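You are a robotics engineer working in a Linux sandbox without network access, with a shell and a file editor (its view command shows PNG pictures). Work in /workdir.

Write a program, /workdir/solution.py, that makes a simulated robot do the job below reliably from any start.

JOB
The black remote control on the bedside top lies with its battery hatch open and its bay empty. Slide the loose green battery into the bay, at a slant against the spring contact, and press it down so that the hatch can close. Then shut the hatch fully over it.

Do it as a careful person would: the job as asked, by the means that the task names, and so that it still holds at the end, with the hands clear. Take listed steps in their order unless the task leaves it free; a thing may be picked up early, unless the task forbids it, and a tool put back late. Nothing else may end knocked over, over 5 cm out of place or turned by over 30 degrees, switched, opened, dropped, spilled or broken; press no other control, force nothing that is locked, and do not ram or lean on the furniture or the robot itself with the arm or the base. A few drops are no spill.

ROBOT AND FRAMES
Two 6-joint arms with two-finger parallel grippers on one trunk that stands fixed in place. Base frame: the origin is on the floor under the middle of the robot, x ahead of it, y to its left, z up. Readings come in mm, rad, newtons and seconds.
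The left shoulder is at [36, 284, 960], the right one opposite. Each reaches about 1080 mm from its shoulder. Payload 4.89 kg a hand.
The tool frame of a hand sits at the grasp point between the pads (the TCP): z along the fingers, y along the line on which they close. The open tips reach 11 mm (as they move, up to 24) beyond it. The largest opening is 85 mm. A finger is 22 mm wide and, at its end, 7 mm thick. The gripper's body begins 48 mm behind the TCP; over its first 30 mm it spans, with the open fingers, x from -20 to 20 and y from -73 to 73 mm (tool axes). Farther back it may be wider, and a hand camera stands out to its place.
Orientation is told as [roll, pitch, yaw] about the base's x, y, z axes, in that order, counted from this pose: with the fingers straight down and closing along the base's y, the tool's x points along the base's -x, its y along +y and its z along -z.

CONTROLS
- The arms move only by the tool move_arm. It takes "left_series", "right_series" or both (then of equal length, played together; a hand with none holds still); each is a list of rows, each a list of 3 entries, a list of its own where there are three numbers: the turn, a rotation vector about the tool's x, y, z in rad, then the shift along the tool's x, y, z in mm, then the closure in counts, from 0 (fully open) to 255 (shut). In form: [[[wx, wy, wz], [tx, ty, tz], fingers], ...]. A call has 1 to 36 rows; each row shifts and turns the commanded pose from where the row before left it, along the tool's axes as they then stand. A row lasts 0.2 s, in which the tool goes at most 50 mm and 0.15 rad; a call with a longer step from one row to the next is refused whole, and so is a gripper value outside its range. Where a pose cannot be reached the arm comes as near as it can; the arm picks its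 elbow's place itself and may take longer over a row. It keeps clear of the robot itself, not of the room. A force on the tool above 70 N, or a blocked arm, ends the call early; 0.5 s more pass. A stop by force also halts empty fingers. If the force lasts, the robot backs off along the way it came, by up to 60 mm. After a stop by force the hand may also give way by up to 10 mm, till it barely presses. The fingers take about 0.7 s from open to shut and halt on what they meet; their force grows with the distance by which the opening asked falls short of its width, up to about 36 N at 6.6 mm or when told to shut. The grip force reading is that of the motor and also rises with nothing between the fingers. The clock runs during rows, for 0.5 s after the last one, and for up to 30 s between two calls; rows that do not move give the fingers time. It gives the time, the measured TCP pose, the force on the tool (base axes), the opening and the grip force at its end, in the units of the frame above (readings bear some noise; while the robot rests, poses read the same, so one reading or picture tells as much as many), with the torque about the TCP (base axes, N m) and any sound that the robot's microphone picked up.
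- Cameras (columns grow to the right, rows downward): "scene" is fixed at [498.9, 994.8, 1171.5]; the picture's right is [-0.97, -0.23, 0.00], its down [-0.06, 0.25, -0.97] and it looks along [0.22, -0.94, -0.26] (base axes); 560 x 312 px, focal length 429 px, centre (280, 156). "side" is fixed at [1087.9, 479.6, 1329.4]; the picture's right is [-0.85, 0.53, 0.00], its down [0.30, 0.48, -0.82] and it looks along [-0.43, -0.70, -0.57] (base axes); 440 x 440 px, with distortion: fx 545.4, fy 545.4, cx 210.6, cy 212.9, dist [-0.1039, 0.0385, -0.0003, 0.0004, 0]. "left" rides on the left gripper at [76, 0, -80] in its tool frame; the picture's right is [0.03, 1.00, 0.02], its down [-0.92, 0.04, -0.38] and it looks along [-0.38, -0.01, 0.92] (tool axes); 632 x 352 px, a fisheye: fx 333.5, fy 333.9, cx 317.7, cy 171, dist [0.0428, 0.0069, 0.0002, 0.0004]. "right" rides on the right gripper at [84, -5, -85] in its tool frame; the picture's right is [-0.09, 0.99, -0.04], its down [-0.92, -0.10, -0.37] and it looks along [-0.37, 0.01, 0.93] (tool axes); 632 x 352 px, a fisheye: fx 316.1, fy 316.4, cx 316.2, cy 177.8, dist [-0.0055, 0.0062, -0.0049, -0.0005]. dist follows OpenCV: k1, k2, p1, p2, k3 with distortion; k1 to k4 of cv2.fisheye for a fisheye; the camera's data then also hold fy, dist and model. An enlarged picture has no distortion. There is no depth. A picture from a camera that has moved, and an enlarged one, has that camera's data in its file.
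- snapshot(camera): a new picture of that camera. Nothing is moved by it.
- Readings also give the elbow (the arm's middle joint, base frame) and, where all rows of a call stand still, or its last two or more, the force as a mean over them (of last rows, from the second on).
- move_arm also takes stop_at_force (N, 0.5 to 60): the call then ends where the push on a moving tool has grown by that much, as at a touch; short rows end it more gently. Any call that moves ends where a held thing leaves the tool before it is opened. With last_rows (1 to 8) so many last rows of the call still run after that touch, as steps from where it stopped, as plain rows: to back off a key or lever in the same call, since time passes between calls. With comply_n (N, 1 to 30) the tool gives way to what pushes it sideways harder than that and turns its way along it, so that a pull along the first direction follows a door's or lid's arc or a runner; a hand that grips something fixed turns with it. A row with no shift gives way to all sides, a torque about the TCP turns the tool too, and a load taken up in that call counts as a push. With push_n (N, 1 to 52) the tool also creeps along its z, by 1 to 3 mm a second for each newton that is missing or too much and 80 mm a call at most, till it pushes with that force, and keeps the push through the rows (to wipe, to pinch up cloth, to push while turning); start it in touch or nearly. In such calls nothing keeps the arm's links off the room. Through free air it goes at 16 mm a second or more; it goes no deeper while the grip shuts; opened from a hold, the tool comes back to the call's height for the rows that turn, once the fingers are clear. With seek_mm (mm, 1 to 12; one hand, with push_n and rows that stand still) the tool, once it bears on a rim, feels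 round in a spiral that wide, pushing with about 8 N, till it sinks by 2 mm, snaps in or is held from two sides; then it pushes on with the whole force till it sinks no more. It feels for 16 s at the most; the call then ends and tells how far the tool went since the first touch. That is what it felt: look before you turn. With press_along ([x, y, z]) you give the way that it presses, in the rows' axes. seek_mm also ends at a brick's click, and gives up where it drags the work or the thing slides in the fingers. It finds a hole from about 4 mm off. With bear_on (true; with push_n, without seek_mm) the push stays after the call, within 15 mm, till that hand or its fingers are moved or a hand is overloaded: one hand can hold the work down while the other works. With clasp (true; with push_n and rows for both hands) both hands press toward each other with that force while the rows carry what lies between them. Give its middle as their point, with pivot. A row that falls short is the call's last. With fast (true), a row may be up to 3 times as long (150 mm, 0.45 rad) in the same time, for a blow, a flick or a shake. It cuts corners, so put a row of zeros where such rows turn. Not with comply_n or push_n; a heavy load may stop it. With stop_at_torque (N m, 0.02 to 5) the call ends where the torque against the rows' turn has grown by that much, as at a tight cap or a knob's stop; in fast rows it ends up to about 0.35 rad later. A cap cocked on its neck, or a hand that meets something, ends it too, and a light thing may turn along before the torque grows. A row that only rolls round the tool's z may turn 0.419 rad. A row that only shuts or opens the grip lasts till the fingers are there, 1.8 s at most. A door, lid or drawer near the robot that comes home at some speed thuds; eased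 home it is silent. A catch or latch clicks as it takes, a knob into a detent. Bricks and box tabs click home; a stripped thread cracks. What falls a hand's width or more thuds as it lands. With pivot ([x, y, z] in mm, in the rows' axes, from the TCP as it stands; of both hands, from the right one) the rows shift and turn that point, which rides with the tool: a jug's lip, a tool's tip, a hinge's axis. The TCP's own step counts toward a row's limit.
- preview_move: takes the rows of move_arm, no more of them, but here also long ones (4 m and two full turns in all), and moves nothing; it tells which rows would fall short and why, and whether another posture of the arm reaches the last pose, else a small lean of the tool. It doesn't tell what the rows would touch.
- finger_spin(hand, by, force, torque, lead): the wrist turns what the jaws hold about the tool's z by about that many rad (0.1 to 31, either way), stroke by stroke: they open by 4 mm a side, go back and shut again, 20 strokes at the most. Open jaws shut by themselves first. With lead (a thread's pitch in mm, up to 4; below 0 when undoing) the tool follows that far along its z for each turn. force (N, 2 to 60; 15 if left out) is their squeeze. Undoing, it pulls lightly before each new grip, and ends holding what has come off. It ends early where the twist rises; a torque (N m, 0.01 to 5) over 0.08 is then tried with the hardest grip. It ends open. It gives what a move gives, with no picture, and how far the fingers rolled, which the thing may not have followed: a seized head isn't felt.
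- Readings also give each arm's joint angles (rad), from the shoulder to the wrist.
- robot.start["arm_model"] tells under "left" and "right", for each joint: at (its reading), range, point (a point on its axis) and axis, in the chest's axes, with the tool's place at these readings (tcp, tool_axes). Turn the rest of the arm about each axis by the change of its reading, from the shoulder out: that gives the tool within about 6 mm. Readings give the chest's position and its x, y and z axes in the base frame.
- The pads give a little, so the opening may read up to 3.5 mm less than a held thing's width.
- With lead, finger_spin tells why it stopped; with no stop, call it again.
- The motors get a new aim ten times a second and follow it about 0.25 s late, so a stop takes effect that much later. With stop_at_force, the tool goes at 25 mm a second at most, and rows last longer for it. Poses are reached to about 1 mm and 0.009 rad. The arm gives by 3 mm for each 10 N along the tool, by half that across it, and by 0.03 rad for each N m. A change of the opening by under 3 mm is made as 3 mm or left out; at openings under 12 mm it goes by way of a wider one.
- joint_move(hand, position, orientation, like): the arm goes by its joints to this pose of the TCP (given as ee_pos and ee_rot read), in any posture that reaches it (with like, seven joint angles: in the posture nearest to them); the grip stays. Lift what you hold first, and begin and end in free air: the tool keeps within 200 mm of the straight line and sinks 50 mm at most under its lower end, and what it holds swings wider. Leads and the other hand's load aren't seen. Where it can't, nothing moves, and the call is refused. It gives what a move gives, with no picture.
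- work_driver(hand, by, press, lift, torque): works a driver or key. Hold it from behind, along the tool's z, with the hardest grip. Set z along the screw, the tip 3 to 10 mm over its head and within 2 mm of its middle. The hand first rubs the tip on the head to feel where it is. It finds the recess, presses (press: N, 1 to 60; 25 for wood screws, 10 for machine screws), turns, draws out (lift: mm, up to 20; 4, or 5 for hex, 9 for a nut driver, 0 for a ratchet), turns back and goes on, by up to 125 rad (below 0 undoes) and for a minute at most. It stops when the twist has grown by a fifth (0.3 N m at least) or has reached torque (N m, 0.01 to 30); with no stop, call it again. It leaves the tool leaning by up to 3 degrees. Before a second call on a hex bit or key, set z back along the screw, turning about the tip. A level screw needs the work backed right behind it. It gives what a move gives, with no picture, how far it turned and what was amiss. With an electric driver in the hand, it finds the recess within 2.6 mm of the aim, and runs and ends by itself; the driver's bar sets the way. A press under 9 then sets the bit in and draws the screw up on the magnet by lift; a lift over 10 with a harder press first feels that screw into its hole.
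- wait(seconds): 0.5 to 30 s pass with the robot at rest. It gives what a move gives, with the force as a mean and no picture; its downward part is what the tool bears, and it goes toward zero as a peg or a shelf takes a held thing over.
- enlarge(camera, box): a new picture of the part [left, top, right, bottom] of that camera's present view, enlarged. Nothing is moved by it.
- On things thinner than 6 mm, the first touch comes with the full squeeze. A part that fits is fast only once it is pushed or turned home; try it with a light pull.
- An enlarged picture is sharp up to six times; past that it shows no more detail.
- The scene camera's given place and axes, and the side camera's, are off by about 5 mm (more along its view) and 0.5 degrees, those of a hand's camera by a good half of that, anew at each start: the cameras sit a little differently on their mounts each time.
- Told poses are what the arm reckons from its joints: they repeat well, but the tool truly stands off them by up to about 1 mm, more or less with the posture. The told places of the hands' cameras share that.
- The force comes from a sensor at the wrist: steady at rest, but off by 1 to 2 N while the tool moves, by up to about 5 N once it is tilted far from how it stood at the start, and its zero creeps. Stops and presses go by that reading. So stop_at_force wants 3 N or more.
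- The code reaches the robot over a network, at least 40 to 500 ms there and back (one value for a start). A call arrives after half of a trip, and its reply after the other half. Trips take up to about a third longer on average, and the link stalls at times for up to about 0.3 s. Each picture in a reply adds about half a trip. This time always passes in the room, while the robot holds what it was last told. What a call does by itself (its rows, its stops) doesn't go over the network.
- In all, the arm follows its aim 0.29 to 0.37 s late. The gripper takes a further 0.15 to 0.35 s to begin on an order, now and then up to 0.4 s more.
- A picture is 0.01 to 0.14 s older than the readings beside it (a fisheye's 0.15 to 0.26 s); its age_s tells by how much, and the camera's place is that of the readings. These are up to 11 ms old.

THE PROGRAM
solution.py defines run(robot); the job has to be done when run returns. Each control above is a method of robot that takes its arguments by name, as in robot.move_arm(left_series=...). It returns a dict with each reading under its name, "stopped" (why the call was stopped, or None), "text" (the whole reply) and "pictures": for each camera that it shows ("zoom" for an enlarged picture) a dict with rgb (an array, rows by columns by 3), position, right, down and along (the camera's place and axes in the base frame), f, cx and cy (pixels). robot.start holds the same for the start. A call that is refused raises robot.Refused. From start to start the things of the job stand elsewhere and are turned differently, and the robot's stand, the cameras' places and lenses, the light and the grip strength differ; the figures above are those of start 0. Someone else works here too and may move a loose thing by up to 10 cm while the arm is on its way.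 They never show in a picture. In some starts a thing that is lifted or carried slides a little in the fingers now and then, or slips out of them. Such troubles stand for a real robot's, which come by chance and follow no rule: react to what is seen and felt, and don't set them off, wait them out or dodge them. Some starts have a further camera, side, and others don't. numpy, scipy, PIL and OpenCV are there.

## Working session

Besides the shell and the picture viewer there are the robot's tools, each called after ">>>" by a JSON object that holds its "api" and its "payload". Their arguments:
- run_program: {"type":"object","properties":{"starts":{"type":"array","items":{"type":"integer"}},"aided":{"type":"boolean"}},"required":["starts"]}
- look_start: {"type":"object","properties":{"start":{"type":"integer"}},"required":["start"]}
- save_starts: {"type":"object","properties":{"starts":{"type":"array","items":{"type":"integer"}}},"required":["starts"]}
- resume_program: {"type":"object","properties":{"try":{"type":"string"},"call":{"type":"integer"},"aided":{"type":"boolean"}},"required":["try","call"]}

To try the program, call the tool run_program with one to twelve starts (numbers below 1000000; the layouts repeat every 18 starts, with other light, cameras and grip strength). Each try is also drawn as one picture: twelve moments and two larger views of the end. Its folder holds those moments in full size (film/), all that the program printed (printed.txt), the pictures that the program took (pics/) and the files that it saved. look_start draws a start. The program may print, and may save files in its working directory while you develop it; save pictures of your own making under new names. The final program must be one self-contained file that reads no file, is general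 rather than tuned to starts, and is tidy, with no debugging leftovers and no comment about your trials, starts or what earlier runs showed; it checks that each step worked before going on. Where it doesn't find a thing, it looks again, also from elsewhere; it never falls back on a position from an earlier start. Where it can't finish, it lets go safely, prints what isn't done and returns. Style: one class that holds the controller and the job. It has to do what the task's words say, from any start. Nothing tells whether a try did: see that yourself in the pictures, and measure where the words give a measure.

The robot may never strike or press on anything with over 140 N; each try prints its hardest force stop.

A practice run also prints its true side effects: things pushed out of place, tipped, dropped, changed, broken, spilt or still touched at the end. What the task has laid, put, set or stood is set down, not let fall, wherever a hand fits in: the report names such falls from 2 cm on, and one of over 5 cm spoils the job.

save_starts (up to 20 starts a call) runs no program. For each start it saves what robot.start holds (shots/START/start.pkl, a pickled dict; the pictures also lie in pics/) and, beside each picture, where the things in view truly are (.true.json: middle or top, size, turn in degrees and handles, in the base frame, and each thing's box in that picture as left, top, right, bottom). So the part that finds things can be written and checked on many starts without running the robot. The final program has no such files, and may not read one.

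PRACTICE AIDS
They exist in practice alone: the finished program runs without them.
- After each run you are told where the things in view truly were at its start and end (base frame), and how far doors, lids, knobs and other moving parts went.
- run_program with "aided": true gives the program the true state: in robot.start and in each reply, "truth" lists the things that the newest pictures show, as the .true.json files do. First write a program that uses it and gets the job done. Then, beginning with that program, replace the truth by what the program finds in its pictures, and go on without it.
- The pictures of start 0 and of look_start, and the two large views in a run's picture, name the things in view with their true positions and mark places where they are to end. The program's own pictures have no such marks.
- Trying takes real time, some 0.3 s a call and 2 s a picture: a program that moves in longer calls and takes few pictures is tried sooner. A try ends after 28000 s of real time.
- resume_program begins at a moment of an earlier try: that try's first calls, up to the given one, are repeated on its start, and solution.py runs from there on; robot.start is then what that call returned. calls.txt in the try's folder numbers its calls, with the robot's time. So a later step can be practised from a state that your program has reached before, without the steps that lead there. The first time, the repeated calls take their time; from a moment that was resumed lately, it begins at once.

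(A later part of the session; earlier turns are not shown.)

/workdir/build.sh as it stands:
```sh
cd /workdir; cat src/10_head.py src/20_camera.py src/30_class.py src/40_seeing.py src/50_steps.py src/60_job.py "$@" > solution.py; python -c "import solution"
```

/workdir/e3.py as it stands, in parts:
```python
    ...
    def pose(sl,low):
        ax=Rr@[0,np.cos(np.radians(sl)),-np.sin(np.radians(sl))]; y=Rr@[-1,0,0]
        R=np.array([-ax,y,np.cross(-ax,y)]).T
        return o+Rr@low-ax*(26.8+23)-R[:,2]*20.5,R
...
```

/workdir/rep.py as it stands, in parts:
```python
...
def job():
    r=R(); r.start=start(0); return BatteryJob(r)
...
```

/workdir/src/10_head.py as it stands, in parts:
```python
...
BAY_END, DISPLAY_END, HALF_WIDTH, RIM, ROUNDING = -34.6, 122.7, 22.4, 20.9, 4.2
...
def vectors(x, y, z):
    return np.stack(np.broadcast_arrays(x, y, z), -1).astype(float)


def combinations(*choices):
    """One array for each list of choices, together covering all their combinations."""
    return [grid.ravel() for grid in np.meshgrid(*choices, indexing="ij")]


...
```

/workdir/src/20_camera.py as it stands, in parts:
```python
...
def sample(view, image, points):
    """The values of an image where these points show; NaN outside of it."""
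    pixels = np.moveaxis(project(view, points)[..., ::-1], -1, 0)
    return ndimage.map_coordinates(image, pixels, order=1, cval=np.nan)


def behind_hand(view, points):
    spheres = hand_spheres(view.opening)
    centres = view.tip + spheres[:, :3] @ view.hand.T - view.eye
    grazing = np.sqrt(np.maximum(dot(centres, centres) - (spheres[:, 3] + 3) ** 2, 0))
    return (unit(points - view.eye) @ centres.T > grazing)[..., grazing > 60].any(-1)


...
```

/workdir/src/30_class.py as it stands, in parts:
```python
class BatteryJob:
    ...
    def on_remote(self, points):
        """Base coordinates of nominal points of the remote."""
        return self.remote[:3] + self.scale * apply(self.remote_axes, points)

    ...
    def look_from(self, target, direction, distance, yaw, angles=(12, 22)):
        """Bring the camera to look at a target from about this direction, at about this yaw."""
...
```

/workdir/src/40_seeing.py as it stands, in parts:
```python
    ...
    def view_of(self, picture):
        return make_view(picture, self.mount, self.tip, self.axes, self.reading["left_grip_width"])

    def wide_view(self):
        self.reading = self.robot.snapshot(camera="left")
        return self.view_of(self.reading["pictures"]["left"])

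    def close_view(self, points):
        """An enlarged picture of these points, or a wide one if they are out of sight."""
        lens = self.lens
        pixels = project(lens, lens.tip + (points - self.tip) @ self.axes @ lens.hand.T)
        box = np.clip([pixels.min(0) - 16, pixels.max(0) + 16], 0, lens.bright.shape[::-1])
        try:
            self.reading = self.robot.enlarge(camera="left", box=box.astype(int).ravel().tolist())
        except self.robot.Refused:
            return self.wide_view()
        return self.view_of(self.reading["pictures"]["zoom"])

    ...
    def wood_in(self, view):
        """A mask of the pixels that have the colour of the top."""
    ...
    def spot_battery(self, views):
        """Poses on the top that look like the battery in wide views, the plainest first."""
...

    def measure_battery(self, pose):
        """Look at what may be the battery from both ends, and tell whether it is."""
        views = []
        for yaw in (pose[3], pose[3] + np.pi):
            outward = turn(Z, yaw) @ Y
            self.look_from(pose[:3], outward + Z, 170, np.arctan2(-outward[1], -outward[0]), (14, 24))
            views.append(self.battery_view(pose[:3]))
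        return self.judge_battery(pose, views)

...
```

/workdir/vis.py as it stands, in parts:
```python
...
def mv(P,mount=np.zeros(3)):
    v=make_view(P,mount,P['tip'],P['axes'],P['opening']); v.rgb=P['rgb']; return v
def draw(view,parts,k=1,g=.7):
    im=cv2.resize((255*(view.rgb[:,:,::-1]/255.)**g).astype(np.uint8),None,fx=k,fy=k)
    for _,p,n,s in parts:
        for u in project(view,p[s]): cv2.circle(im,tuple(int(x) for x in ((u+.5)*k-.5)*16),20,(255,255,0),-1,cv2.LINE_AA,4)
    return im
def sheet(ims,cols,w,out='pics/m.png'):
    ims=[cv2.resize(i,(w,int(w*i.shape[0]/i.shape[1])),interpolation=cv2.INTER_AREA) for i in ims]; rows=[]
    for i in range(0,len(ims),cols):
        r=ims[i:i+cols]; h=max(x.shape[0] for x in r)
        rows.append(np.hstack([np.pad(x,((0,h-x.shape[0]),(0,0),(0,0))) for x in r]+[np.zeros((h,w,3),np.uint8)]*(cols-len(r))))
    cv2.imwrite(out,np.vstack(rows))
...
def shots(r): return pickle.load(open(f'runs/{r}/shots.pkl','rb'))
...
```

```bash
cd /workdir && cat src/50_steps.py src/60_job.py src/dev_log.py
```

```text
    # ---- Choosing how to hold and insert the battery ----

    def hold(self, pitch, inset):
        """Middle and direction of the battery in a hand that grips it by its plus end."""
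        axes = turn(X, -pitch) @ turn(Z, 90 * DEG) @ DOWN
        tip = vectors(0, inset - self.scale * CELL_LENGTH / 2,
                      1.5 - self.scale * CELL_RADIUS + PAD_HALF * np.abs(np.sin(pitch)))
        return -tip @ axes, Y @ axes

    def plan_insertion(self, held):
        """The best pose at which the held battery's flat end meets the spring at a slant."""
        slant, roll = combinations(np.arange(22, 43, 2) * DEG, np.arange(-10, 46, 2.5) * DEG)
        cell_axes = self.remote_axes @ turn(X, -slant) @ turn(Y, -roll)
        across = unit(dot(Y, held[1]) * held[1] - Y)
        axes = cell_axes @ np.array([across, held[1], np.cross(across, held[1])])
        flat_end = self.on_remote(vectors(0, SPRING_FACE - CELL_RADIUS * np.sin(slant),
                                          BAY_FLOOR + CELL_RADIUS * np.cos(slant)))
        tips = flat_end - apply(axes, held[0] + held[1] * self.scale * CELL_LENGTH / 2)
        way = apply(self.remote_axes, [[0, 0, 0], [0, -6, 0], [0, -6, 26]])
        slack = self.slack(tips[:, None] + way, axes[:, None], 21, WORK_MARGINS,
                           self.remote[5]).min(1)
        cost = (np.abs(slant - 26 * DEG) + 0.7 * np.abs(roll)) / DEG
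        index = np.argmin(cost + 300 * np.maximum(1 - slack, 0) + 8 * np.maximum(2 - slack, 0))
        return tips[index], axes[index], slack[index], cost[index]

    def room_to_insert(self):
        return max(self.plan_insertion(self.hold(pitch * DEG, 4))[2] for pitch in (-10, -5, 0, 5))

    def plan_grasp(self):
        """The best pose and opening for taking the battery, with its insertion in mind."""
        middle, direction = self.cell
        across = unit(np.cross(direction, Z))
        lying = np.array([across, direction, np.cross(across, direction)]).T
        roll, skew = combinations(np.arange(-16, 17, 4) * DEG, np.array([-8, 0, 8]) * DEG)
        choices = []
        for pitch, inset in itertools.product(np.arange(-25, 16, 5) * DEG, (4, 8)):
            held = self.hold(pitch, inset)
            later_slack, later_cost = self.plan_insertion(held)[2:]
            axes = lying @ turn(Z, skew) @ turn(Y, roll) @ turn(X, -pitch) @ turn(Z, 90 * DEG) @ DOWN
            tips = middle - apply(axes, held[0])
            for opening in (30, 22):
                slack = self.slack(tips[:, None] + np.outer([0, 15, 30], Z), axes[:, None],
                                   opening, WORK_MARGINS).min(1)
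                cost = (later_cost - inset - opening / 2 + (
                    0.8 * abs(pitch) + opening / 12 * np.abs(roll) + 3 * np.abs(skew)) / DEG)
                choices += zip(np.minimum(slack, later_slack), cost, tips, axes,
                               itertools.repeat(opening))
        slack, cost = np.array([choice[:2] for choice in choices]).T
        return choices[self.best(slack, cost, "take the battery")][2:]

    # ---- Work with the shut fingertips ----

    @staticmethod
    def foremost(axes, direction):
        """Offset from the fingertips' middle to their part that leads in a direction."""
        along = apply(np.swapaxes(axes, -1, -2), direction)
        return apply(axes, np.clip(along / 0.15, -1, 1) * [PAD_HALF, PAD_THICK, 0])

    def pushing_axes(self):
        """Candidate orientations for pushing, and what each one costs."""
        lean, toward, yaw = combinations(
            np.arange(10, 61, 5) * DEG, self.remote[3] + np.arange(75, 196, 10) * DEG,
            self.remote[3] + np.arange(-90, 136, 22.5) * DEG)
        axes = leaning(lean, toward, yaw)
        change = Rotation.from_matrix(axes @ self.aim_axes.T).magnitude()
        return axes, (lean + 0.1 * change) / DEG

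    def press_to(self, force, zero):
        """Go deeper or shallower until the fingertips press down with about this force."""
        for _ in range(5):
            missing = force - (self.force - zero)[2]
            if abs(missing) < 0.2 * force:
                return
            self.shift(-Z * np.clip(GIVE * missing, -5, 5), step=1.5)

    def slide_remote(self, pull, spots):
        """Slide the remote, with the fingertips resting on the first spot that is in easy reach."""
        axes, cost = self.pushing_axes()
        spot, pose = combinations(np.arange(len(spots)), np.arange(len(axes)))
        axes, cost = axes[pose], cost[pose] + 40 * spot
        tips = self.on_remote(spots)[spot] - self.foremost(axes, -Z)
        margins = dict(TOUCH_MARGINS, hatch=4) if self.remote[5] > 20 * DEG else TOUCH_MARGINS
        slack = np.minimum(
            self.slack(tips[:, None] + [16 * Z, 0 * Z], axes[:, None], 0, margins).min(1),
            self.slack(tips[:, None] + [pull / 2, pull, pull + 20 * Z], axes[:, None], 0,
                       ROOM_MARGINS).min(1))
        index = self.best(slack, cost, "slide the remote")
        self.set_fingers(0)
        self.travel(tips[index] + 16 * Z, axes[index])
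        self.confirm_remote()
        zero = self.force
        if self.shift(-24 * Z, step=1.5, touch=3):
            self.resting_force()
            self.press_to(5, zero)
            self.shift(pull, step=4)
            self.remote[:3] += pull
        self.shift(24 * Z, step=5)

    def make_room(self):
        """Where the bay or the hatch is hard to reach, slide the remote out of the corner."""
        here, costs = self.remote.copy(), {}
        for way in range(0, 101, 20):
            self.remote[:3] = here[:3] + way * self.remote_axes[:, 1]
            front = self.on_remote(vectors([-HALF_WIDTH, 0, HALF_WIDTH], DISPLAY_END, RIM))
            if way and (self.distance_to_things(front).min() < 15
                        or np.linalg.norm(front - self.cell[0], axis=1).min() < 75
                        or self.in_niche(front)[:, 1].max() > TOP_WIDTH * self.scale - 10):
                break
            try:
                upright = max(self.plan_fold()[2] / DEG - 65, 0)
            except Setback:
                upright = 50
            costs[way] = 0.15 * way + upright + 60 * max(1.5 - self.room_to_insert(), 0)
            if min(costs.values()) < 0.15 * way + 12:
                break
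        self.remote = here
        way = min(costs, key=costs.get)
        if way:
            self.slide_remote(way * self.remote_axes[:, 1], SPOTS[1:])
            self.measure_remote()

    # ---- The steps ----

    def check_grip(self):
        if abs(self.reading["left_grip_width"] - 2 * CELL_RADIUS * self.scale) > 4:
            self.held = None
            raise Setback("the battery is not in the fingers")

    def take_battery(self):
        """Grip the battery across its plus end and lift it."""
        for _ in range(4):
            tip, axes, opening = self.plan_grasp()
            self.set_fingers(opening)
            self.travel(tip + 28 * Z, axes)
            before = self.cell
            self.confirm_battery()
            moved = self.cell[0] - before[0] - 20 * (self.cell[1] - before[1])
            if np.linalg.norm(moved) < 4 and dot(self.cell[1], before[1]) > np.cos(3 * DEG):
                break
        else:
            raise Setback("the battery does not lie still")
        self.move(tip + moved + 18 * Z, rest=0)
        lowest = (opening / 2 + PAD_THICK) * abs(axes[2, 1]) + PAD_HALF * abs(axes[2, 0])
        touched = self.shift(-22 * Z, step=1.5, touch=3)
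        if touched and self.tip[2] - lowest > self.cell[0][2] - 2:
            self.shift(25 * Z)
            raise Setback("the fingers landed on something")
        self.shift(1.2 * Z)
        self.set_fingers(0)
        middle, direction = (self.cell[0] - self.tip) @ self.axes, self.cell[1] @ self.axes
        self.held = middle * [1, 0, 1], unit(direction * [1, 0, 1])
        self.taken_at = self.aim_tip + 14 * Z, self.aim_axes
        self.shift(14 * Z, step=4)
        self.check_grip()
        self.measure_held()

    def lay_battery_down(self):
        self.travel(*self.taken_at, exact=False)
        self.shift(-18 * Z, step=1.5, touch=3)
        self.held = self.cell = None
        self.set_fingers(24)

    def insert_battery(self):
        """Lower the flat end into the bay, slide it against the spring and let go."""
        along = self.remote_axes[:, 1]
        for _ in range(4):
            tip, axes, slack, _ = self.plan_insertion(self.held)
            if slack < 0.15:
                raise Setback("the battery sits badly in the fingers")
            self.travel(tip - 6 * along + 26 * Z, axes)
            self.check_grip()
            if self.measure_held() < 1.5:
                break
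        self.confirm_remote()
        touched = self.shift(-30 * Z, step=1.5, touch=3)
        if not touched or self.tip[2] > tip[2] + 4:
            self.shift(28 * Z, step=5)
            raise Setback("the battery did not reach the floor of the bay")
        self.shift(0.8 * Z)
        self.shift(7.5 * along, step=1, touch=4)
        self.held = None
        self.set_fingers(2 * CELL_RADIUS * self.scale + 7)
        self.shift(22 * Z - 5 * along, step=5)

    def lever_battery(self):
        """Push the battery into its spring until its plus end dips behind the contact.

        A plain push would slide the remote away. So one corner of the shut fingertips
        pins the rim of the bay, and the hand twists about it until the other corner pushes.
        """
        tilt, lean, side = combinations(np.arange(10, 33, 2) * DEG, np.arange(14, 39, 4) * DEG,
                                        np.array([-90, 90]) * DEG)
        twists = side[:, None] + np.linspace(-10, 18, 8) * DEG
        axes = (self.remote_axes @ turn(Y, -tilt) @ turn(X, -lean))[:, None] @ turn(Z, twists) @ DOWN
        corners = apply(axes, np.sign(side)[:, None, None] * [-PAD_HALF, PAD_THICK, 0])
        tips = self.on_remote([-BAY_HALF - 3.3, -22, RIM]) - corners
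        along = self.remote_axes[:, 1]
        starts = tips[:, 0] - 9 * along + 14 * Z
        margins = dict(TOUCH_MARGINS, hatch=4)
        slack = np.minimum(self.slack(tips, axes, 0, margins).min(1),
                           self.slack(starts, axes[:, 0], 0, margins))
        index = self.best(slack, (2 * tilt + 0.5 * np.abs(lean - 26 * DEG)) / DEG, "push the battery")
        self.set_fingers(0)
        self.travel(starts[index], axes[index, 0])
        self.confirm_remote()
        zero = self.force
        if self.shift(-22 * Z, step=1.5, touch=3):
            self.resting_force()
            self.move(self.tip + Z)
            self.shift(9 * along, step=1.5)
            self.press_to(13, zero)
            self.follow(self.aim_tip + corners[index, 0] - corners[index], axes[index])
        self.shift(24 * Z - 4 * along, step=3)

    def plan_press(self):
        """Axes, and the fingertips' offset from the battery's crest, for pressing in the bay."""
        axes, cost = self.pushing_axes()
        local = self.remote_axes.T @ axes
        face = vectors(*combinations(np.linspace(-1, 1, 15) * PAD_HALF,
                                     np.linspace(-1, 1, 9) * PAD_THICK, [0]))
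        flanks = vectors(*combinations([-PAD_HALF, PAD_HALF], [-PAD_THICK, PAD_THICK],
                                       [-2, -4, -6, -9]))
        backs = vectors(*combinations([-8, 0, 8], [-13, -10, 10, 13], [-6, -10]))
        lead = self.foremost(local, -Z)
        points = np.vstack([face, flanks, backs]) @ np.swapaxes(local, 1, 2) - lead[:, None]
        sideways = np.arange(-8.0, 8.1)
        x, z = points[:, None, :, 0] + sideways[:, None], points[:, None, :, 2]
        radius = CELL_RADIUS * self.scale
        crest = np.where(np.abs(x) < radius, np.sqrt(np.abs(radius ** 2 - x ** 2)) - radius, -99)
        on_cell = (crest - z).max(-1)
        rim = self.scale * (RIM - BAY_FLOOR - 2 * CELL_RADIUS)
        on_rim = np.where(np.abs(x) > BAY_HALF * self.scale, rim - z, -50).max(-1)
        spare = ndimage.minimum_filter1d(on_cell - on_rim, 5, axis=1, mode="constant", cval=-99)
        column = spare.argmax(1)
        offsets = apply(self.remote_axes, vectors(
            sideways[column], 0, on_cell[np.arange(len(axes)), column]) - lead)
        crests = self.on_remote([[0, -17, 42], [0, -17, 17], [0, 0, 42], [0, 0, 17]])
        margins = dict(TOUCH_MARGINS, hatch=4)
        slack = self.slack(crests + offsets[:, None], axes[:, None], 0, margins).min(1)
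        index = self.best(slack, cost + 15 * np.maximum(2 - spare.max(1), 0), "press the battery")
        return axes[index], offsets[index]

    def press_battery(self):
        """Press the battery down, first at its raised end and then at its middle."""
        axes, offset = self.plan_press()
        self.set_fingers(0)
        for y in (-17, 0):
            above = self.on_remote([0, y, 42]) + offset
            self.travel(above, axes)
            self.confirm_remote()
            zero = self.force
            self.shift(-32 * self.scale * Z, step=1.5, touch=3)
            self.resting_force()
            for force in (11, 14, 18, 24):
                self.press_to(force, zero)
                raised = self.in_remote(self.tip - offset)[2] - BAY_FLOOR - 2 * CELL_RADIUS
                print('r%.1f' % raised, end=' ')
                if raised < 2.5:
                    break
                self.shift(1.8 * self.remote_axes[:, 1] * (y < 0), step=1)
            self.shift((above - self.aim_tip) * Z, step=5)
            if raised >= 2.5:
                raise Setback("the battery did not go down into the bay")

    def plan_fold(self):
        """Poses that turn the pinched hatch forward, with the angle left and the remote's swivel.

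        Where the wrist has little room, the remote swivels a little about its hinge.
        """
        tilt, side, angle, swivel = combinations(
            np.arange(15, 71, 5) * DEG, np.array([-90, 90]) * DEG,
            np.arange(45 * DEG, self.remote[5] - 8 * DEG, 6 * DEG), np.array([0, -9, -18]) * DEG)
        parts = np.linspace(0, 1, 9)
        angles = self.remote[5] + np.outer(angle - self.remote[5], parts)
        body_axes = self.remote_axes @ turn(Z, np.outer(swivel, parts))
        hatch_axes = body_axes @ turn(X, -angles)
        axes = hatch_axes @ (turn(Z, -tilt) @ turn(Y, side) @ np.array([-Z, -X, Y]).T)[:, None]
        hinge = self.on_remote(HINGE)
        tips = hinge + self.scale * apply(hatch_axes, [-10, -57, 0]) + 7 * axes[..., 2]
        margins = dict(TOUCH_MARGINS, body=6)
        slack = np.min([self.slack(tips - back * axes[..., 2], axes, 20, margins)
                        for back in (0, 30)], (0, 2))
        swept = hinge + self.scale * apply(body_axes, [HALF_WIDTH, DISPLAY_END - HINGE[1], 0])
        free = self.distance_to_things(swept).min(1)
        slack[(swivel != 0) & (free < 15)] = 0
        spin = self.spin(tips, axes)
        cost = (2 * np.maximum(angle, 60 * DEG) + 0.3 * angle - 0.7 * swivel + 0.1 * tilt
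                + 0.1 * np.abs(np.diff(spin)).sum(1) + 0.05 * np.abs(spin[:, 0])) / DEG
        index = self.best(slack, cost + 20 * np.maximum(1.8 - slack, 0), "take hold of the hatch")
        return tips[index], axes[index], angle[index], swivel[index]

    def fold_hatch(self):
        """Pinch the upright hatch and turn it forward: a push would slide the remote away."""
        tips, axes, angle, swivel = self.plan_fold()
        hinge = self.on_remote(HINGE)
        self.set_fingers(20)
        self.travel(tips[0] - 30 * axes[0, :, 2], axes[0])
        self.confirm_remote()
        if self.move(tips[0], step=4, touch=5):
            self.move(tips[0] - 30 * axes[0, :, 2], step=6)
            raise Setback("the fingers met the edge of the hatch")
        self.set_fingers(0)
        self.follow(tips, axes, step=5)
        self.remote[3] += swivel
        self.remote[:3] += hinge - self.on_remote(HINGE)
        self.remote[5] = angle
        self.set_fingers(20)
        self.shift(-30 * self.aim_axes[:, 2], step=6)

    def swing_hatch(self):
        """Push the leaning hatch along its arc until it lies on its catch."""
        axes, cost = self.pushing_axes()
        angles = np.linspace(self.remote[5] + 14 * DEG, 9 * DEG, 8)
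        hatch_axes = turn(X, -angles)
        points = self.on_remote(HINGE + apply(hatch_axes, [0, -60, 1]))
        inward = -apply(self.remote_axes, hatch_axes[..., 2])
        tips = points - self.foremost(axes[:, None], inward)
        ahead = np.r_[self.remote[5], angles[1:] - 12 * DEG]
        slack = self.slack(tips, axes[:, None], 0, WORK_MARGINS, ahead).min(1)
        index = self.best(slack, cost, "swing the hatch")
        self.set_fingers(0)
        self.travel(tips[index, 0], axes[index])
        self.confirm_remote()
        self.follow(tips[index], [axes[index]] * len(angles), step=5)
        self.shift(20 * Z, step=6)
        self.remote[5] = 9 * DEG

    def latch_hatch(self):
        """Press near the hatch's free end, harder and harder, until its catch clicks."""
        axes, cost = self.pushing_axes()
        tips = self.on_remote([0, BAY_END + 5, RIM + 2]) - self.foremost(axes, -Z)
        slack = self.slack(tips[:, None] + np.outer([24, 0], Z), axes[:, None], 0,
                           TOUCH_MARGINS).min(1)
        index = self.best(slack, cost, "press the hatch")
        self.set_fingers(0)
        self.travel(tips[index] + 24 * Z, axes[index])
        self.confirm_remote()
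        zero = self.force
        self.clicked = False
        try:
            if self.shift(-28 * Z, step=2, touch=4):
                for _ in range(24):
                    force = self.force - zero
                    if self.clicked or np.linalg.norm(force) > 63:
                        break
                    self.shift(0.25 * force * [1, 1, 0] - (3 if force[2] < 42 else 2) * Z, step=1.5)
        except Setback:
            if not self.clicked:  # a stiff catch that gives way can trip the force limit
                raise
        self.shift((tips[index][2] + 24 - self.aim_tip[2]) * Z, step=5)

    def put_remote_back(self):
        """Slide the remote toward where it lay. Tell whether it is there already."""
        pulls = (self.first_spots - self.on_remote(SPOTS)) * [1, 1, 0]
        pull = pulls.mean(0)
        if np.linalg.norm(pull) > 28:
            self.slide_remote(0.9 * pull, SPOTS[np.argsort(-self.on_remote(SPOTS) @ pull)])
        elif np.linalg.norm(pulls[1] - pulls[0]) > 50:
            self.slide_remote(pulls[1], SPOTS[1:])
        else:
            return True
        return False

    # ---- The job ----

    def find_remote(self):
        """Look ahead from poses near the start until the remote shows."""
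        calibrated = self.calibrate_camera()
        views = []
        for shift, *angles in SEARCH_POSES:
            self.follow([self.home[0] + shift], [leaning(*np.radians(angles))])
            calibrated = calibrated or self.calibrate_camera()
            views.append(self.wide_view())
            if len(views) >= 3 and self.spot_remote(views[-3:]):
                return views[-3:]
        raise Setback("the remote is nowhere to be seen")

    def look_over(self, azimuth, elevation, distance):
        """A wide view of the top from a direction given in degrees."""
        corner, axes = self.niche
        direction = axes @ turn(Z, azimuth * DEG) @ turn(Y, -elevation * DEG) @ X
        self.look_from(corner + axes @ [150, 170, 40], direction, distance, (azimuth - 180) * DEG)
        return self.wide_view()

    def survey(self):
        """Find the remote, the niche around it and the things that stand there."""
        views = self.find_remote()
        self.niche = self.remote[:3] - [220, 40, 0], np.eye(3)  # as near to the hand as it can be
        found = False
        for azimuth, elevation in ((170, 34), (150, 48), (130, 30), (110, 48), (90, 32), (150, 72)):
            views.append(self.look_over(azimuth, elevation, 400))
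            found = found or self.fit_niche(views[-4:])
        if not self.fit_niche(views[3:]) and not found:
            raise Setback("the edges of the bedside top are not to be seen")
        self.map_things(views)
        self.overview = [views[3], views[4], views[6], views[8]]

    def find_battery(self):
        for attempt in range(4):
            views = self.overview or [self.look_over(azimuth, 62 - 9 * attempt, 340)
                                      for azimuth in (165, 105)]
            self.overview = []
            if any(self.measure_battery(pose, attempt) for pose in self.spot_battery(views)[:attempt + 1]):
                return
        raise Setback("the battery is not to be seen")

    def load_battery(self):
        self.find_battery()
        if np.linalg.norm(self.first_spots - self.on_remote(SPOTS), axis=1).max() < 15:
            self.make_room()
        self.take_battery()
        self.insert_battery()

    def take_next_step(self):
        """Look at the remote and do what is due. Tell whether nothing was left to do."""
        views = self.measure_remote()
        hatch = self.remote[5] / DEG
        self.shut = self.seated and hatch < (2.2 if self.clicked else 1)
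        if hatch > 80 and not self.battery_in_bay(views):
            self.levered = self.seated = False
            self.load_battery()
        elif not self.seated and not self.levered:
            self.levered = True
            self.lever_battery()
        elif not self.seated:
            self.levered = False
            self.press_battery()
            self.seated = True
        elif hatch > 70 and self.folds < 3:
            self.folds += 1
            self.fold_hatch()
        elif hatch > 16:
            self.swing_hatch()
        elif not self.shut:
            self.latch_hatch()
        else:
            return self.put_remote_back()
        return False

    def come_clear(self):
        """After a setback, set down what is held and draw the hand back from the work."""
        if self.held is not None and self.reading["left_grip_width"] > CELL_RADIUS:
            self.lay_battery_down()
        self.held = None
        if self.remote is not None and self.tip[2] < self.remote[2] + 90:
            self.shift(12 * Z - 14 * self.axes[:, 2], step=5)

    def attempt(self, step):
        """The result of a step, or None after a setback."""
        try:
            return step()
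        except (Setback, self.robot.Refused) as trouble:
            print("Setback:", trouble)
            return None

    def work(self):
        self.survey()
        for _ in range(30):
            done = self.attempt(self.take_next_step)
            if done:
                return True
            if done is None:
                self.attempt(self.come_clear)
        return False

    def withdraw(self):
        if self.niche is not None:
            self.travel(*self.home, exact=False)

    def run(self):
        if self.attempt(self.work):
            print("Done: the battery is in its bay and the hatch is shut.")
        elif self.shut:
            print("Not done: the hatch is shut, but the remote is not back in its place.")
        elif self.seated:
            print("Not done: the battery is in its bay, but the hatch is not shut.")
        else:
            print("Not done: the battery is not seated in its bay, and the hatch is not shut.")
        self.attempt(self.withdraw)


def run(robot):
    BatteryJob(robot).run()


import pickle
np.set_printoptions(precision=1,suppress=True,linewidth=170)
class Log(BatteryJob):
    shots=[]; tag='start'; lines=[]
    def view_of(s,P):
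        s.shots.append(dict(P,tip=s.tip,axes=s.axes,tag=s.tag,opening=s.reading['left_grip_width'],mount=s.mount,remote=None if getattr(s,'remote',None) is None else s.remote.copy(),niche=getattr(s,'niche',None),cell=getattr(s,'cell',None),held=getattr(s,'held',None)))
        return super().view_of(P)
    def note(s,*a): s.lines.append('%5.0f #%d '%(s.reading['time_s'],len(s.shots))+' '.join(str(x) for x in a))
    def best(s,slack,cost,purpose):
        i=super().best(slack,cost,purpose)
        if slack[i]<.95: s.note('  TIGHT',purpose,'%.2f'%slack[i])
        return i
def wrap(name):
    f=getattr(BatteryJob,name)
    def g(s,*a,**k):
        old=s.tag; s.tag=name; s.shares=''
        try: r=f(s,*a,**k)
        except Setback as e: s.note(name,'SETBACK',str(e)[:80]); raise
        finally: s.tag=old
        x=''
        if name in('spot_remote','fit_remote') and s.remote is not None: x=s.remote*[1,1,1,1/DEG,100,1/DEG]
        if name in('judge_battery','confirm_battery') and s.cell is not None: x='%s %.0f %s'%(s.cell[0],s.battery_pose(*s.cell)[3]/DEG,np.round(1000*np.array(s.reliefs)))
        if name=='calibrate_camera': x=s.mount
        if name=='latch_hatch': x=s.clicked
        if name=='slide_remote': x=a[0]
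        s.note(name,'' if r is None else np.round(r*1,1),x,'' if isinstance(s.shares,str) or name not in('fit_remote','fit_niche','judge_battery','confirm_battery') else np.round(100*s.shares).astype(int))
        return r
    setattr(Log,name,g)
for n in 'calibrate_camera spot_remote fit_remote fit_niche confirm_remote judge_battery confirm_battery measure_held slide_remote take_battery lay_battery_down insert_battery lever_battery press_battery fold_hatch swing_hatch latch_hatch'.split(): wrap(n)
def run(robot):
    j=Log(robot)
    try: j.run()
    finally:
        pickle.dump(j.shots,open('shots.pkl','wb')); open('log.txt','w').write('\n'.join(j.lines)+'\n')
        pickle.dump({k:v for k,v in vars(j).items() if k not in('robot','lens','overview','reading')},open('state.pkl','wb'))
```

```bash
cd /workdir && python - <<'E'
p='src/40_seeing.py'; s=open(p).read()
s=s.replace('''        self.reading = self.robot.snapshot(camera="left")
        return self.view_of(self.reading["pictures"]["left"])
''','''        return self.view_of(self.robot.snapshot(camera="left")["pictures"]["left"])
''')
s=s.replace('''            self.reading = self.robot.enlarge(camera="left", box=box.astype(int).ravel().tolist())
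''','''            reply = self.robot.enlarge(camera="left", box=box.astype(int).ravel().tolist())
''').replace('''self.view_of(self.reading["pictures"]["zoom"])''','''self.view_of(reply["pictures"]["zoom"])''')
s=s.replace('''    def measure_battery(self, pose):
''','''    def measure_battery(self, pose, steepness):
''').replace('''self.look_from(pose[:3], outward + Z, 170, np.arctan2(-outward[1], -outward[0]), (14, 24))''','''self.look_from(pose[:3], outward + steepness * Z, 170,
                           np.arctan2(-outward[1], -outward[0]), (14, 24))''')
open(p,'w').write(s)
p='src/60_job.py'; s=open(p).read()
s=s.replace('''        for attempt in range(4):
            views = self.overview''','''        for attempt, steepness in enumerate((1, 0.7, 1.5, 1)):
            views = self.overview''').replace('''            if any(self.measure_battery(pose, attempt) for pose in self.spot_battery(views)[:attempt + 1]):
''','''            poses = self.spot_battery(views)[:attempt + 1]
            if any(self.measure_battery(pose, steepness) for pose in poses):
''')
open(p,'w').write(s)
E
sh build.sh src/dev_log.py; cat show.py; cat rep.py; cat vis.py; nproc
```

```text
from vis import *
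# show.py cols width gamma run:tag[,tag] ...
ims=[]
for a in sys.argv[4:]:
    r,tags=a.split(':'); S=pickle.load(open(f'runs/{r}/shots.pkl','rb'))
    for i,P in enumerate(S):
        if P['tag'] in tags.split(',') or str(i) in tags.split(','):
            im=(255*(P['rgb'][:,:,::-1]/255.)**float(sys.argv[3])).astype(np.uint8).copy(); cv2.putText(im,f"{r} {i} {P['tag']}",(3,16),0,.6,(0,255,255),1); ims.append(im)
sheet(ims,int(sys.argv[1]),int(sys.argv[2]))
# replay helper: job object fed from recorded shots
from vis import *
import vis
exec(''.join(open('src/'+f).read() for f in ('30_class.py','40_seeing.py','50_steps.py')),vis.__dict__)
BatteryJob=vis.BatteryJob
class R: pass
def job():
    r=R(); r.start=start(0); return BatteryJob(r)
def views(S,r,*tags): return [mv(P,mount(r)) for P in S if P['tag'] in tags]
def err(v,t): d=(v[:6]-t)*U; d[:3]=d[:3]@turn(Z,t[3]); return d.round(1)
def topview(j,T):
    h=(j.things<0).sum(2)*VOXEL; im=cv2.applyColorMap(cv2.resize(np.clip(h,0,255).astype(np.uint8),None,fx=8,fy=8,interpolation=0),cv2.COLORMAP_INFERNO)
    for n,t in T.items():
        if 'foot_top_z' in t:
            c=j.in_niche(np.array(t['centre']))+4; b=cv2.boxPoints(((c[1],c[0]),(t['size'][1],t['size'][0]),-(t['yaw']-np.arctan2(j.niche[1][1,0],j.niche[1][0,0])/DEG)))
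            cv2.polylines(im,[b.astype(int)],True,(0,255,0)); cv2.putText(im,'%s %d/%d'%(n[:9],t['foot_top_z'][1]-j.remote[2],h[min(int(c[0]/8),len(h)-1),min(int(c[1]/8),h.shape[1]-1)]),(int(c[1])-50,int(c[0])),0,.5,(255,255,255))
    return im
import sys,time,pickle
from truth import *
exec(''.join(open('src/'+f).read() for f in ('10_head.py','20_camera.py')))
np.set_printoptions(precision=2,suppress=True,linewidth=170)
def mv(P,mount=np.zeros(3)):
    v=make_view(P,mount,P['tip'],P['axes'],P['opening']); v.rgb=P['rgb']; return v
def draw(view,parts,k=1,g=.7):
    im=cv2.resize((255*(view.rgb[:,:,::-1]/255.)**g).astype(np.uint8),None,fx=k,fy=k)
    for _,p,n,s in parts:
        for u in project(view,p[s]): cv2.circle(im,tuple(int(x) for x in ((u+.5)*k-.5)*16),20,(255,255,0),-1,cv2.LINE_AA,4)
    return im
def sheet(ims,cols,w,out='pics/m.png'):
    ims=[cv2.resize(i,(w,int(w*i.shape[0]/i.shape[1])),interpolation=cv2.INTER_AREA) for i in ims]; rows=[]
    for i in range(0,len(ims),cols):
        r=ims[i:i+cols]; h=max(x.shape[0] for x in r)
        rows.append(np.hstack([np.pad(x,((0,h-x.shape[0]),(0,0),(0,0))) for x in r]+[np.zeros((h,w,3),np.uint8)]*(cols-len(r))))
    cv2.imwrite(out,np.vstack(rows))
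def true_remote(T):
    b=T['battery bay']; h=T['battery hatch']; d=T['narrow wardrobe door']; pv=np.array(d['pivot']); v=d['centre']-pv; sc=np.hypot(*v[:2])/200
    yaw=(b['yaw']*DEG+np.arctan2(-h['axis'][1],-h['axis'][0]))/2
    return np.r_[b['top'][:2],b['top'][2]-3*sc,yaw,sc,h['now']*DEG]
U=np.array([1,1,1,1/DEG,100,1/DEG])
import glob
RUNS=['011_start0','011_start3','015_start18','015_start20','015_start24']+['023_start%d'%i for i in (2,4,5,7,9,10)]
def shots(r): return pickle.load(open(f'runs/{r}/shots.pkl','rb'))
def mount(r): return np.load(f'runs/{r}/mount.npy')[:3]+[.9,0,-.8]
RUNS=RUNS[2:]
def true_niche(T):
    d=T['narrow wardrobe door']; pv=np.array(d['pivot']); v=d['centre']-pv; sc=np.hypot(*v[:2])/200; yaw=np.arctan2(v[0],-v[1])-1.5*DEG
    c=pv+turn(Z,yaw)@[39*sc,45*sc,0]; c[2]=true_remote(T)[2]; return np.r_[c,yaw,sc]
2
```

>>> {"api": "run_program", "payload": {"starts": [0]}}

```text
start 0: the program ran to its end; ended at 696 s after 260 calls; force stops 0; side effects: remote was pushed out of place; picture: runs/025_start0/film.png
truly, at the start (base frame, mm): rechargeable battery middle [806.0, 65.0, 721.0], turned -146.0 degrees; remote control battery bay top [927.0, -158.0, 717.0], turned -22.0 degrees; remote control battery hatch middle [943.0, -119.0, 772.0], turned to 110.0 degrees (shut 0.0, open 110.0); lid middle [787.0, -94.0, 906.0], turned -26.0 degrees; narrow wardrobe door middle [657.0, -507.0, 1201.0], turned to 0.0 degrees (shut 0.0, open 88.0); water bottle middle [787.0, -94.0, 812.0], turned -26.0 degrees; remote control power key middle [957.0, -83.0, 738.0], slid to -0.0 (shut 0.0, open 2.0); remote control minus key middle [936.0, -104.0, 738.0], slid to -0.0 (shut 0.0, open 2.0)
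truly, at the end (base frame, mm): rechargeable battery middle [959.0, -82.0, 731.0], turned -9.0 degrees; remote control battery bay top [959.0, -80.0, 717.0], turned -21.0 degrees; remote control battery hatch middle [974.0, -40.0, 772.0], turned to 110.0 degrees (shut 0.0, open 110.0); lid middle [787.0, -94.0, 906.0], turned -26.0 degrees; narrow wardrobe door middle [657.0, -507.0, 1201.0], turned to 0.0 degrees (shut 0.0, open 88.0); water bottle middle [787.0, -94.0, 812.0], turned -26.0 degrees; remote control minus key middle [967.0, -26.0, 738.0], slid to -0.0 (shut 0.0, open 2.0); remote control power key middle [987.0, -4.0, 738.0], slid to -0.0 (shut 0.0, open 2.0); remote control middle [976.0, -35.0, 725.0], turned -21.0 degrees; remote control plus key middle [989.0, -34.0, 738.0], slid to -0.0 (shut 0.0, open 2.0); remote control spring contact middle [968.0, -55.0, 726.0], slid to -0.0 (shut 0.0, open 3.0)
truly, parts that move: remote control battery hatch turns from 0 (shut) to 110 (open) degrees: 110 at the start, 110 to 110 on the way, 110 at the end; narrow wardrobe door turns from 0 (shut) to 88 (open) degrees: 0 at the start, 0 to 0 on the way, 0 at the end; remote control power key slides from 0 (shut) to 2 (open) mm: -0 at the start, -0 to -0 on the way, -0 at the end; remote control minus key slides from 0 (shut) to 2 (open) mm: -0 at the start, -0 to -0 on the way, -0 at the end; remote control plus key slides from 0 (shut) to 2 (open) mm: -0 at the start, -0 to -0 on the way, -0 at the end; right bedside drawer slides from 0 (shut) to 299 (open) mm: 0 at the start, 0 to 0 on the way, 0 at the end; remote control spring contact slides from 0 (shut) to 3 (open) mm: -0 at the start, -0 to -0 on the way, -0 at the end; right bedside door turns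 from 0 (shut) to 88 (open) degrees: 0 at the start, 0 to 0 on the way, 0 at the end
, -1
SHORT [-1.  7. -5.] [ 0.3  1.4  0.   0.6  2.6  1.3 -1.1] time_s: 636.0
left_ee_pos: [945.2, -85.0, 781.0]
left_ee_rot: [0.52, -0.499, -1.681]
left_ft_force: [0.3, -1.5, -0.9]
left_mean force: [0.67, -1.69, -
Setback: the hand fell short of its aim
SHORT [-1.  7. -5.] [0.3 1.2 0.  0.7 2.4 1.5 0.3] time_s: 643.1
left_ee_pos: [949.0, -2.7, 865.3]
left_ee_rot: [-0.21, -0.485, 0.035]
left_ft_force: [0.8, -1.0, -1.3]
left_mean force: [0.61, -1.17, -1
SHORT [-2.  7. -5.] [ 0.2  1.2  0.   0.4  1.9  1.1 -0.5] time_s: 647.0
left_ee_pos: [961.7, 34.3, 896.0]
left_ee_rot: [-0.25, -0.469, -0.652]
left_ft_force: [0.3, -2.1, -1.6]
left_mean force: [0.19, -2.25, -
SHORT [-1.  7. -5.] [ 0.3  1.4  0.   0.4  2.3  1.1 -1.8] time_s: 652.4
left_ee_pos: [926.2, -93.3, 772.1]
left_ee_rot: [0.558, -0.318, -2.307]
left_ft_force: [0.8, -1.6, -1.2]
left_mean force: [0.72, -1.72, 
Setback: the hand fell short of its aim
SHORT [-1.  7. -5.] [0.3 1.2 0.  0.7 2.4 1.5 0.3] time_s: 660.7
left_ee_pos: [949.4, -2.2, 864.9]
left_ee_rot: [-0.208, -0.492, 0.031]
left_ft_force: [0.6, -1.3, -1.4]
left_mean force: [0.7, -1.06, -1
SHORT [-1.  7. -5.] [ 0.2  1.2  0.   0.4  1.9  1.1 -0.5] time_s: 664.7
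left_ee_pos: [962.2, 34.0, 895.9]
left_ee_rot: [-0.249, -0.468, -0.653]
left_ft_force: [0.3, -2.4, -1.5]
left_mean force: [0.23, -2.24, 
SHORT [-1.  7. -6.] [ 0.3  1.4  0.   0.6  2.6  1.3 -1.1] time_s: 669.9
left_ee_pos: [945.1, -84.6, 779.9]
left_ee_rot: [0.518, -0.494, -1.679]
left_ft_force: [0.8, -1.3, -1.2]
left_mean force: [1.02, -1.61, 
Setback: the hand fell short of its aim
SHORT [-1.  7. -5.] [0.3 1.2 0.  0.7 2.4 1.5 0.3] time_s: 677.0
left_ee_pos: [948.8, -2.4, 864.9]
left_ee_rot: [-0.211, -0.489, 0.037]
left_ft_force: [0.8, -1.1, -1.9]
left_mean force: [0.8, -1.06, -1
SHORT [-2.  8. -6.] [ 0.2  1.2  0.   0.4  1.9  1.1 -0.5] time_s: 680.9
left_ee_pos: [961.7, 34.3, 895.6]
left_ee_rot: [-0.251, -0.47, -0.66]
left_ft_force: [0.7, -1.8, -1.5]
left_mean force: [0.22, -2.15, -1
SHORT [-1.  7. -5.] [ 0.3  1.4  0.   0.4  2.3  1.1 -1.8] time_s: 686.4
left_ee_pos: [926.3, -92.9, 771.5]
left_ee_rot: [0.559, -0.32, -2.311]
left_ft_force: [0.5, -1.9, -1.6]
left_mean force: [0.64, -1.79, -
Setback: the hand fell short of its aim
Not done: the battery is not seated in its bay, and the hatch is not shut.
SHORT [-1.  8. -8.] [0.2 0.5 0.  1.5 1.9 1.6 0.2] time_s: 696.3
left_ee_pos: [686.1, 182.3, 966.5]
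left_ee_rot: [-0.005, -0.004, 0.002]
left_ft_force: [0.8, -0.4, -1.5]
left_mean force: [0.55, -0.3, -
```

```bash
cd /workdir && head -40 runs/025_start0/log.txt; grep -n SHORT runs/025_start0/printed.txt | head -5; head -c 600 runs/025_start0/calls.txt
```

```text
    4 #4 calibrate_camera 1 [-0.8 -0.6 -3.4] 
   14 #7 spot_remote 1 [ 924.9 -151.2  717.3  -22.6  102.7  108.6] 
   22 #8 fit_niche 1  [96 96 92 90 56]
   49 #13 fit_niche 1  [69 79 43 45 95]
   62 #15 fit_remote 1 [ 926.5 -155.1  714.9  -22.3  105.5  109.6] [96 61 84]
   81 #17 judge_battery 1 [805.4  65.2 721.7] -146 [68. 14.] [96 86 74]
   81 #17   TIGHT take hold of the hatch 0.46
   89 #18 confirm_remote   
  107 #18 slide_remote  [30.3 74.   0. ] 
  116 #20 fit_remote 1 [956.5 -81.  714.9 -22.  105.5 109.5] [98 89 71]
  124 #21 confirm_battery  [805.3  65.6 721.7] -146 [68. 14.] [92 92 88]
  136 #22 measure_held 0  
  136 #22 take_battery   
  147 #23 measure_held 5.7  
  150 #24 measure_held 0  
  150 #25 confirm_remote   
  165 #25 insert_battery   
  175 #27 fit_remote 1 [958.  -78.  714.9 -22.  105.5 109.4] [98 83 75]
  182 #28 confirm_remote   
  205 #28 lever_battery   
  214 #30 fit_remote 1 [958.6 -77.5 714.9 -21.  105.5 109.5] [98 89 73]
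  219 #31 confirm_remote SETBACK the remote has been moved
  219 #31 press_battery SETBACK the remote has been moved
  231 #33 fit_remote 1 [958.7 -77.5 714.9 -21.  105.5 109.5] [98 79 77]
  236 #34 confirm_remote SETBACK the remote has been moved
  236 #34 lever_battery SETBACK the remote has been moved
  249 #36 fit_remote 1 [958.6 -77.6 714.9 -20.9 105.5 109.5] [98 83 71]
  255 #37 confirm_remote SETBACK the remote has been moved
  255 #37 press_battery SETBACK the remote has been moved
  266 #39 fit_remote 1 [958.9 -77.7 714.9 -21.  105.5 109.5] [98 77 73]
  272 #40 confirm_remote SETBACK the remote has been moved
  272 #40 lever_battery SETBACK the remote has been moved
  285 #42 fit_remote 1 [958.5 -77.5 714.9 -21.  105.5 109.5] [98 89 71]
  290 #43 confirm_remote SETBACK the remote has been moved
  290 #43 press_battery SETBACK the remote has been moved
  302 #45 fit_remote 1 [958.9 -77.5 714.9 -21.  105.5 109.4] [98 82 75]
  307 #46 confirm_remote SETBACK the remote has been moved
  307 #46 lever_battery SETBACK the remote has been moved
  320 #48 fit_remote 1 [958.7 -77.5 714.9 -21.  105.5 109.5] [98 84 69]
  325 #49 confirm_remote SETBACK the remote has been moved
13:SHORT [-1.  4. -2.] [ 0.2  1.2  0.   0.4  1.9  1.1 -0.5] time_s: 425.8
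19:SHORT [-1.  4. -2.] [0.3 1.2 0.  0.7 2.4 1.5 0.3] time_s: 438.8
24:SHORT [-1.  4. -2.] [ 0.2  1.2  0.   0.4  1.9  1.1 -0.5] time_s: 442.7
29:SHORT [-1.  4. -2.] [ 0.3  1.4  0.   0.4  2.2  1.1 -1.8] time_s: 448.3
35:SHORT [-0.  4. -3.] [0.3 1.2 0.  0.7 2.4 1.5 0.3] time_s: 456.7
1 0.2 s enlarge
2 0.8 s enlarge
3 3.5 s move_arm
4 4.0 s enlarge
5 6.7 s move_arm
6 7.2 s snapshot
7 10.1 s move_arm
8 10.5 s snapshot
9 13.6 s move_arm
10 14.1 s snapshot
11 22.2 s move_arm
12 22.6 s snapshot
13 27.3 s move_arm
14 27.8 s snapshot
15 32.5 s move_arm
16 33.0 s snapshot
17 37.1 s move_arm
18 37.5 s snapshot
19 42.6 s move_arm
20 43.0 s snapshot
21 49.1 s move_arm
22 49.5 s snapshot
23 56.4 s move_arm
24 56.8 s enlarge
25 62.5 s move_arm
26 62.9 s enlarge
27 71.5 s move_arm
28 71.8 s enlarge
29 80.6 s move_arm
30 81.0 s enlarge
31 88.7 s move_arm
32 89.1 s snapshot
33 93.6 s move
```

```bash
cd /workdir && cat > t5.py <<'E'
from rep import *
def load(r):
    S=shots(r); j=job(); st=pickle.load(open(f'runs/{r}/state.pkl','rb')); vars(j).update(st); return S,j
if __name__=='__main__':
    S,j=load(sys.argv[1]); ims=[]
    for i in map(int,sys.argv[2:]):
        P=S[i]; j.remote=P['remote']; v=mv(P,P['mount'])
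        points = j.on_remote(vectors(*combinations([-16, 16], np.arange(-28, 90, 6), [RIM])))
        ok=~behind_hand(v,points); w=j.wood_in(v); bare=sample(v,w,points[ok]); print(i,ok.sum(),np.nansum(bare))
        ims+=[draw(v,[(0,points,0,ok)]),cv2.cvtColor((w*255).astype(np.uint8),cv2.COLOR_GRAY2BGR)]
    sheet(ims,2,632)
E
python t5.py 025_start0 18 28 31 34
```

```text
18 40 23.554691
28 40 18.71085
31 40 18.301807
34 40 16.390823
```

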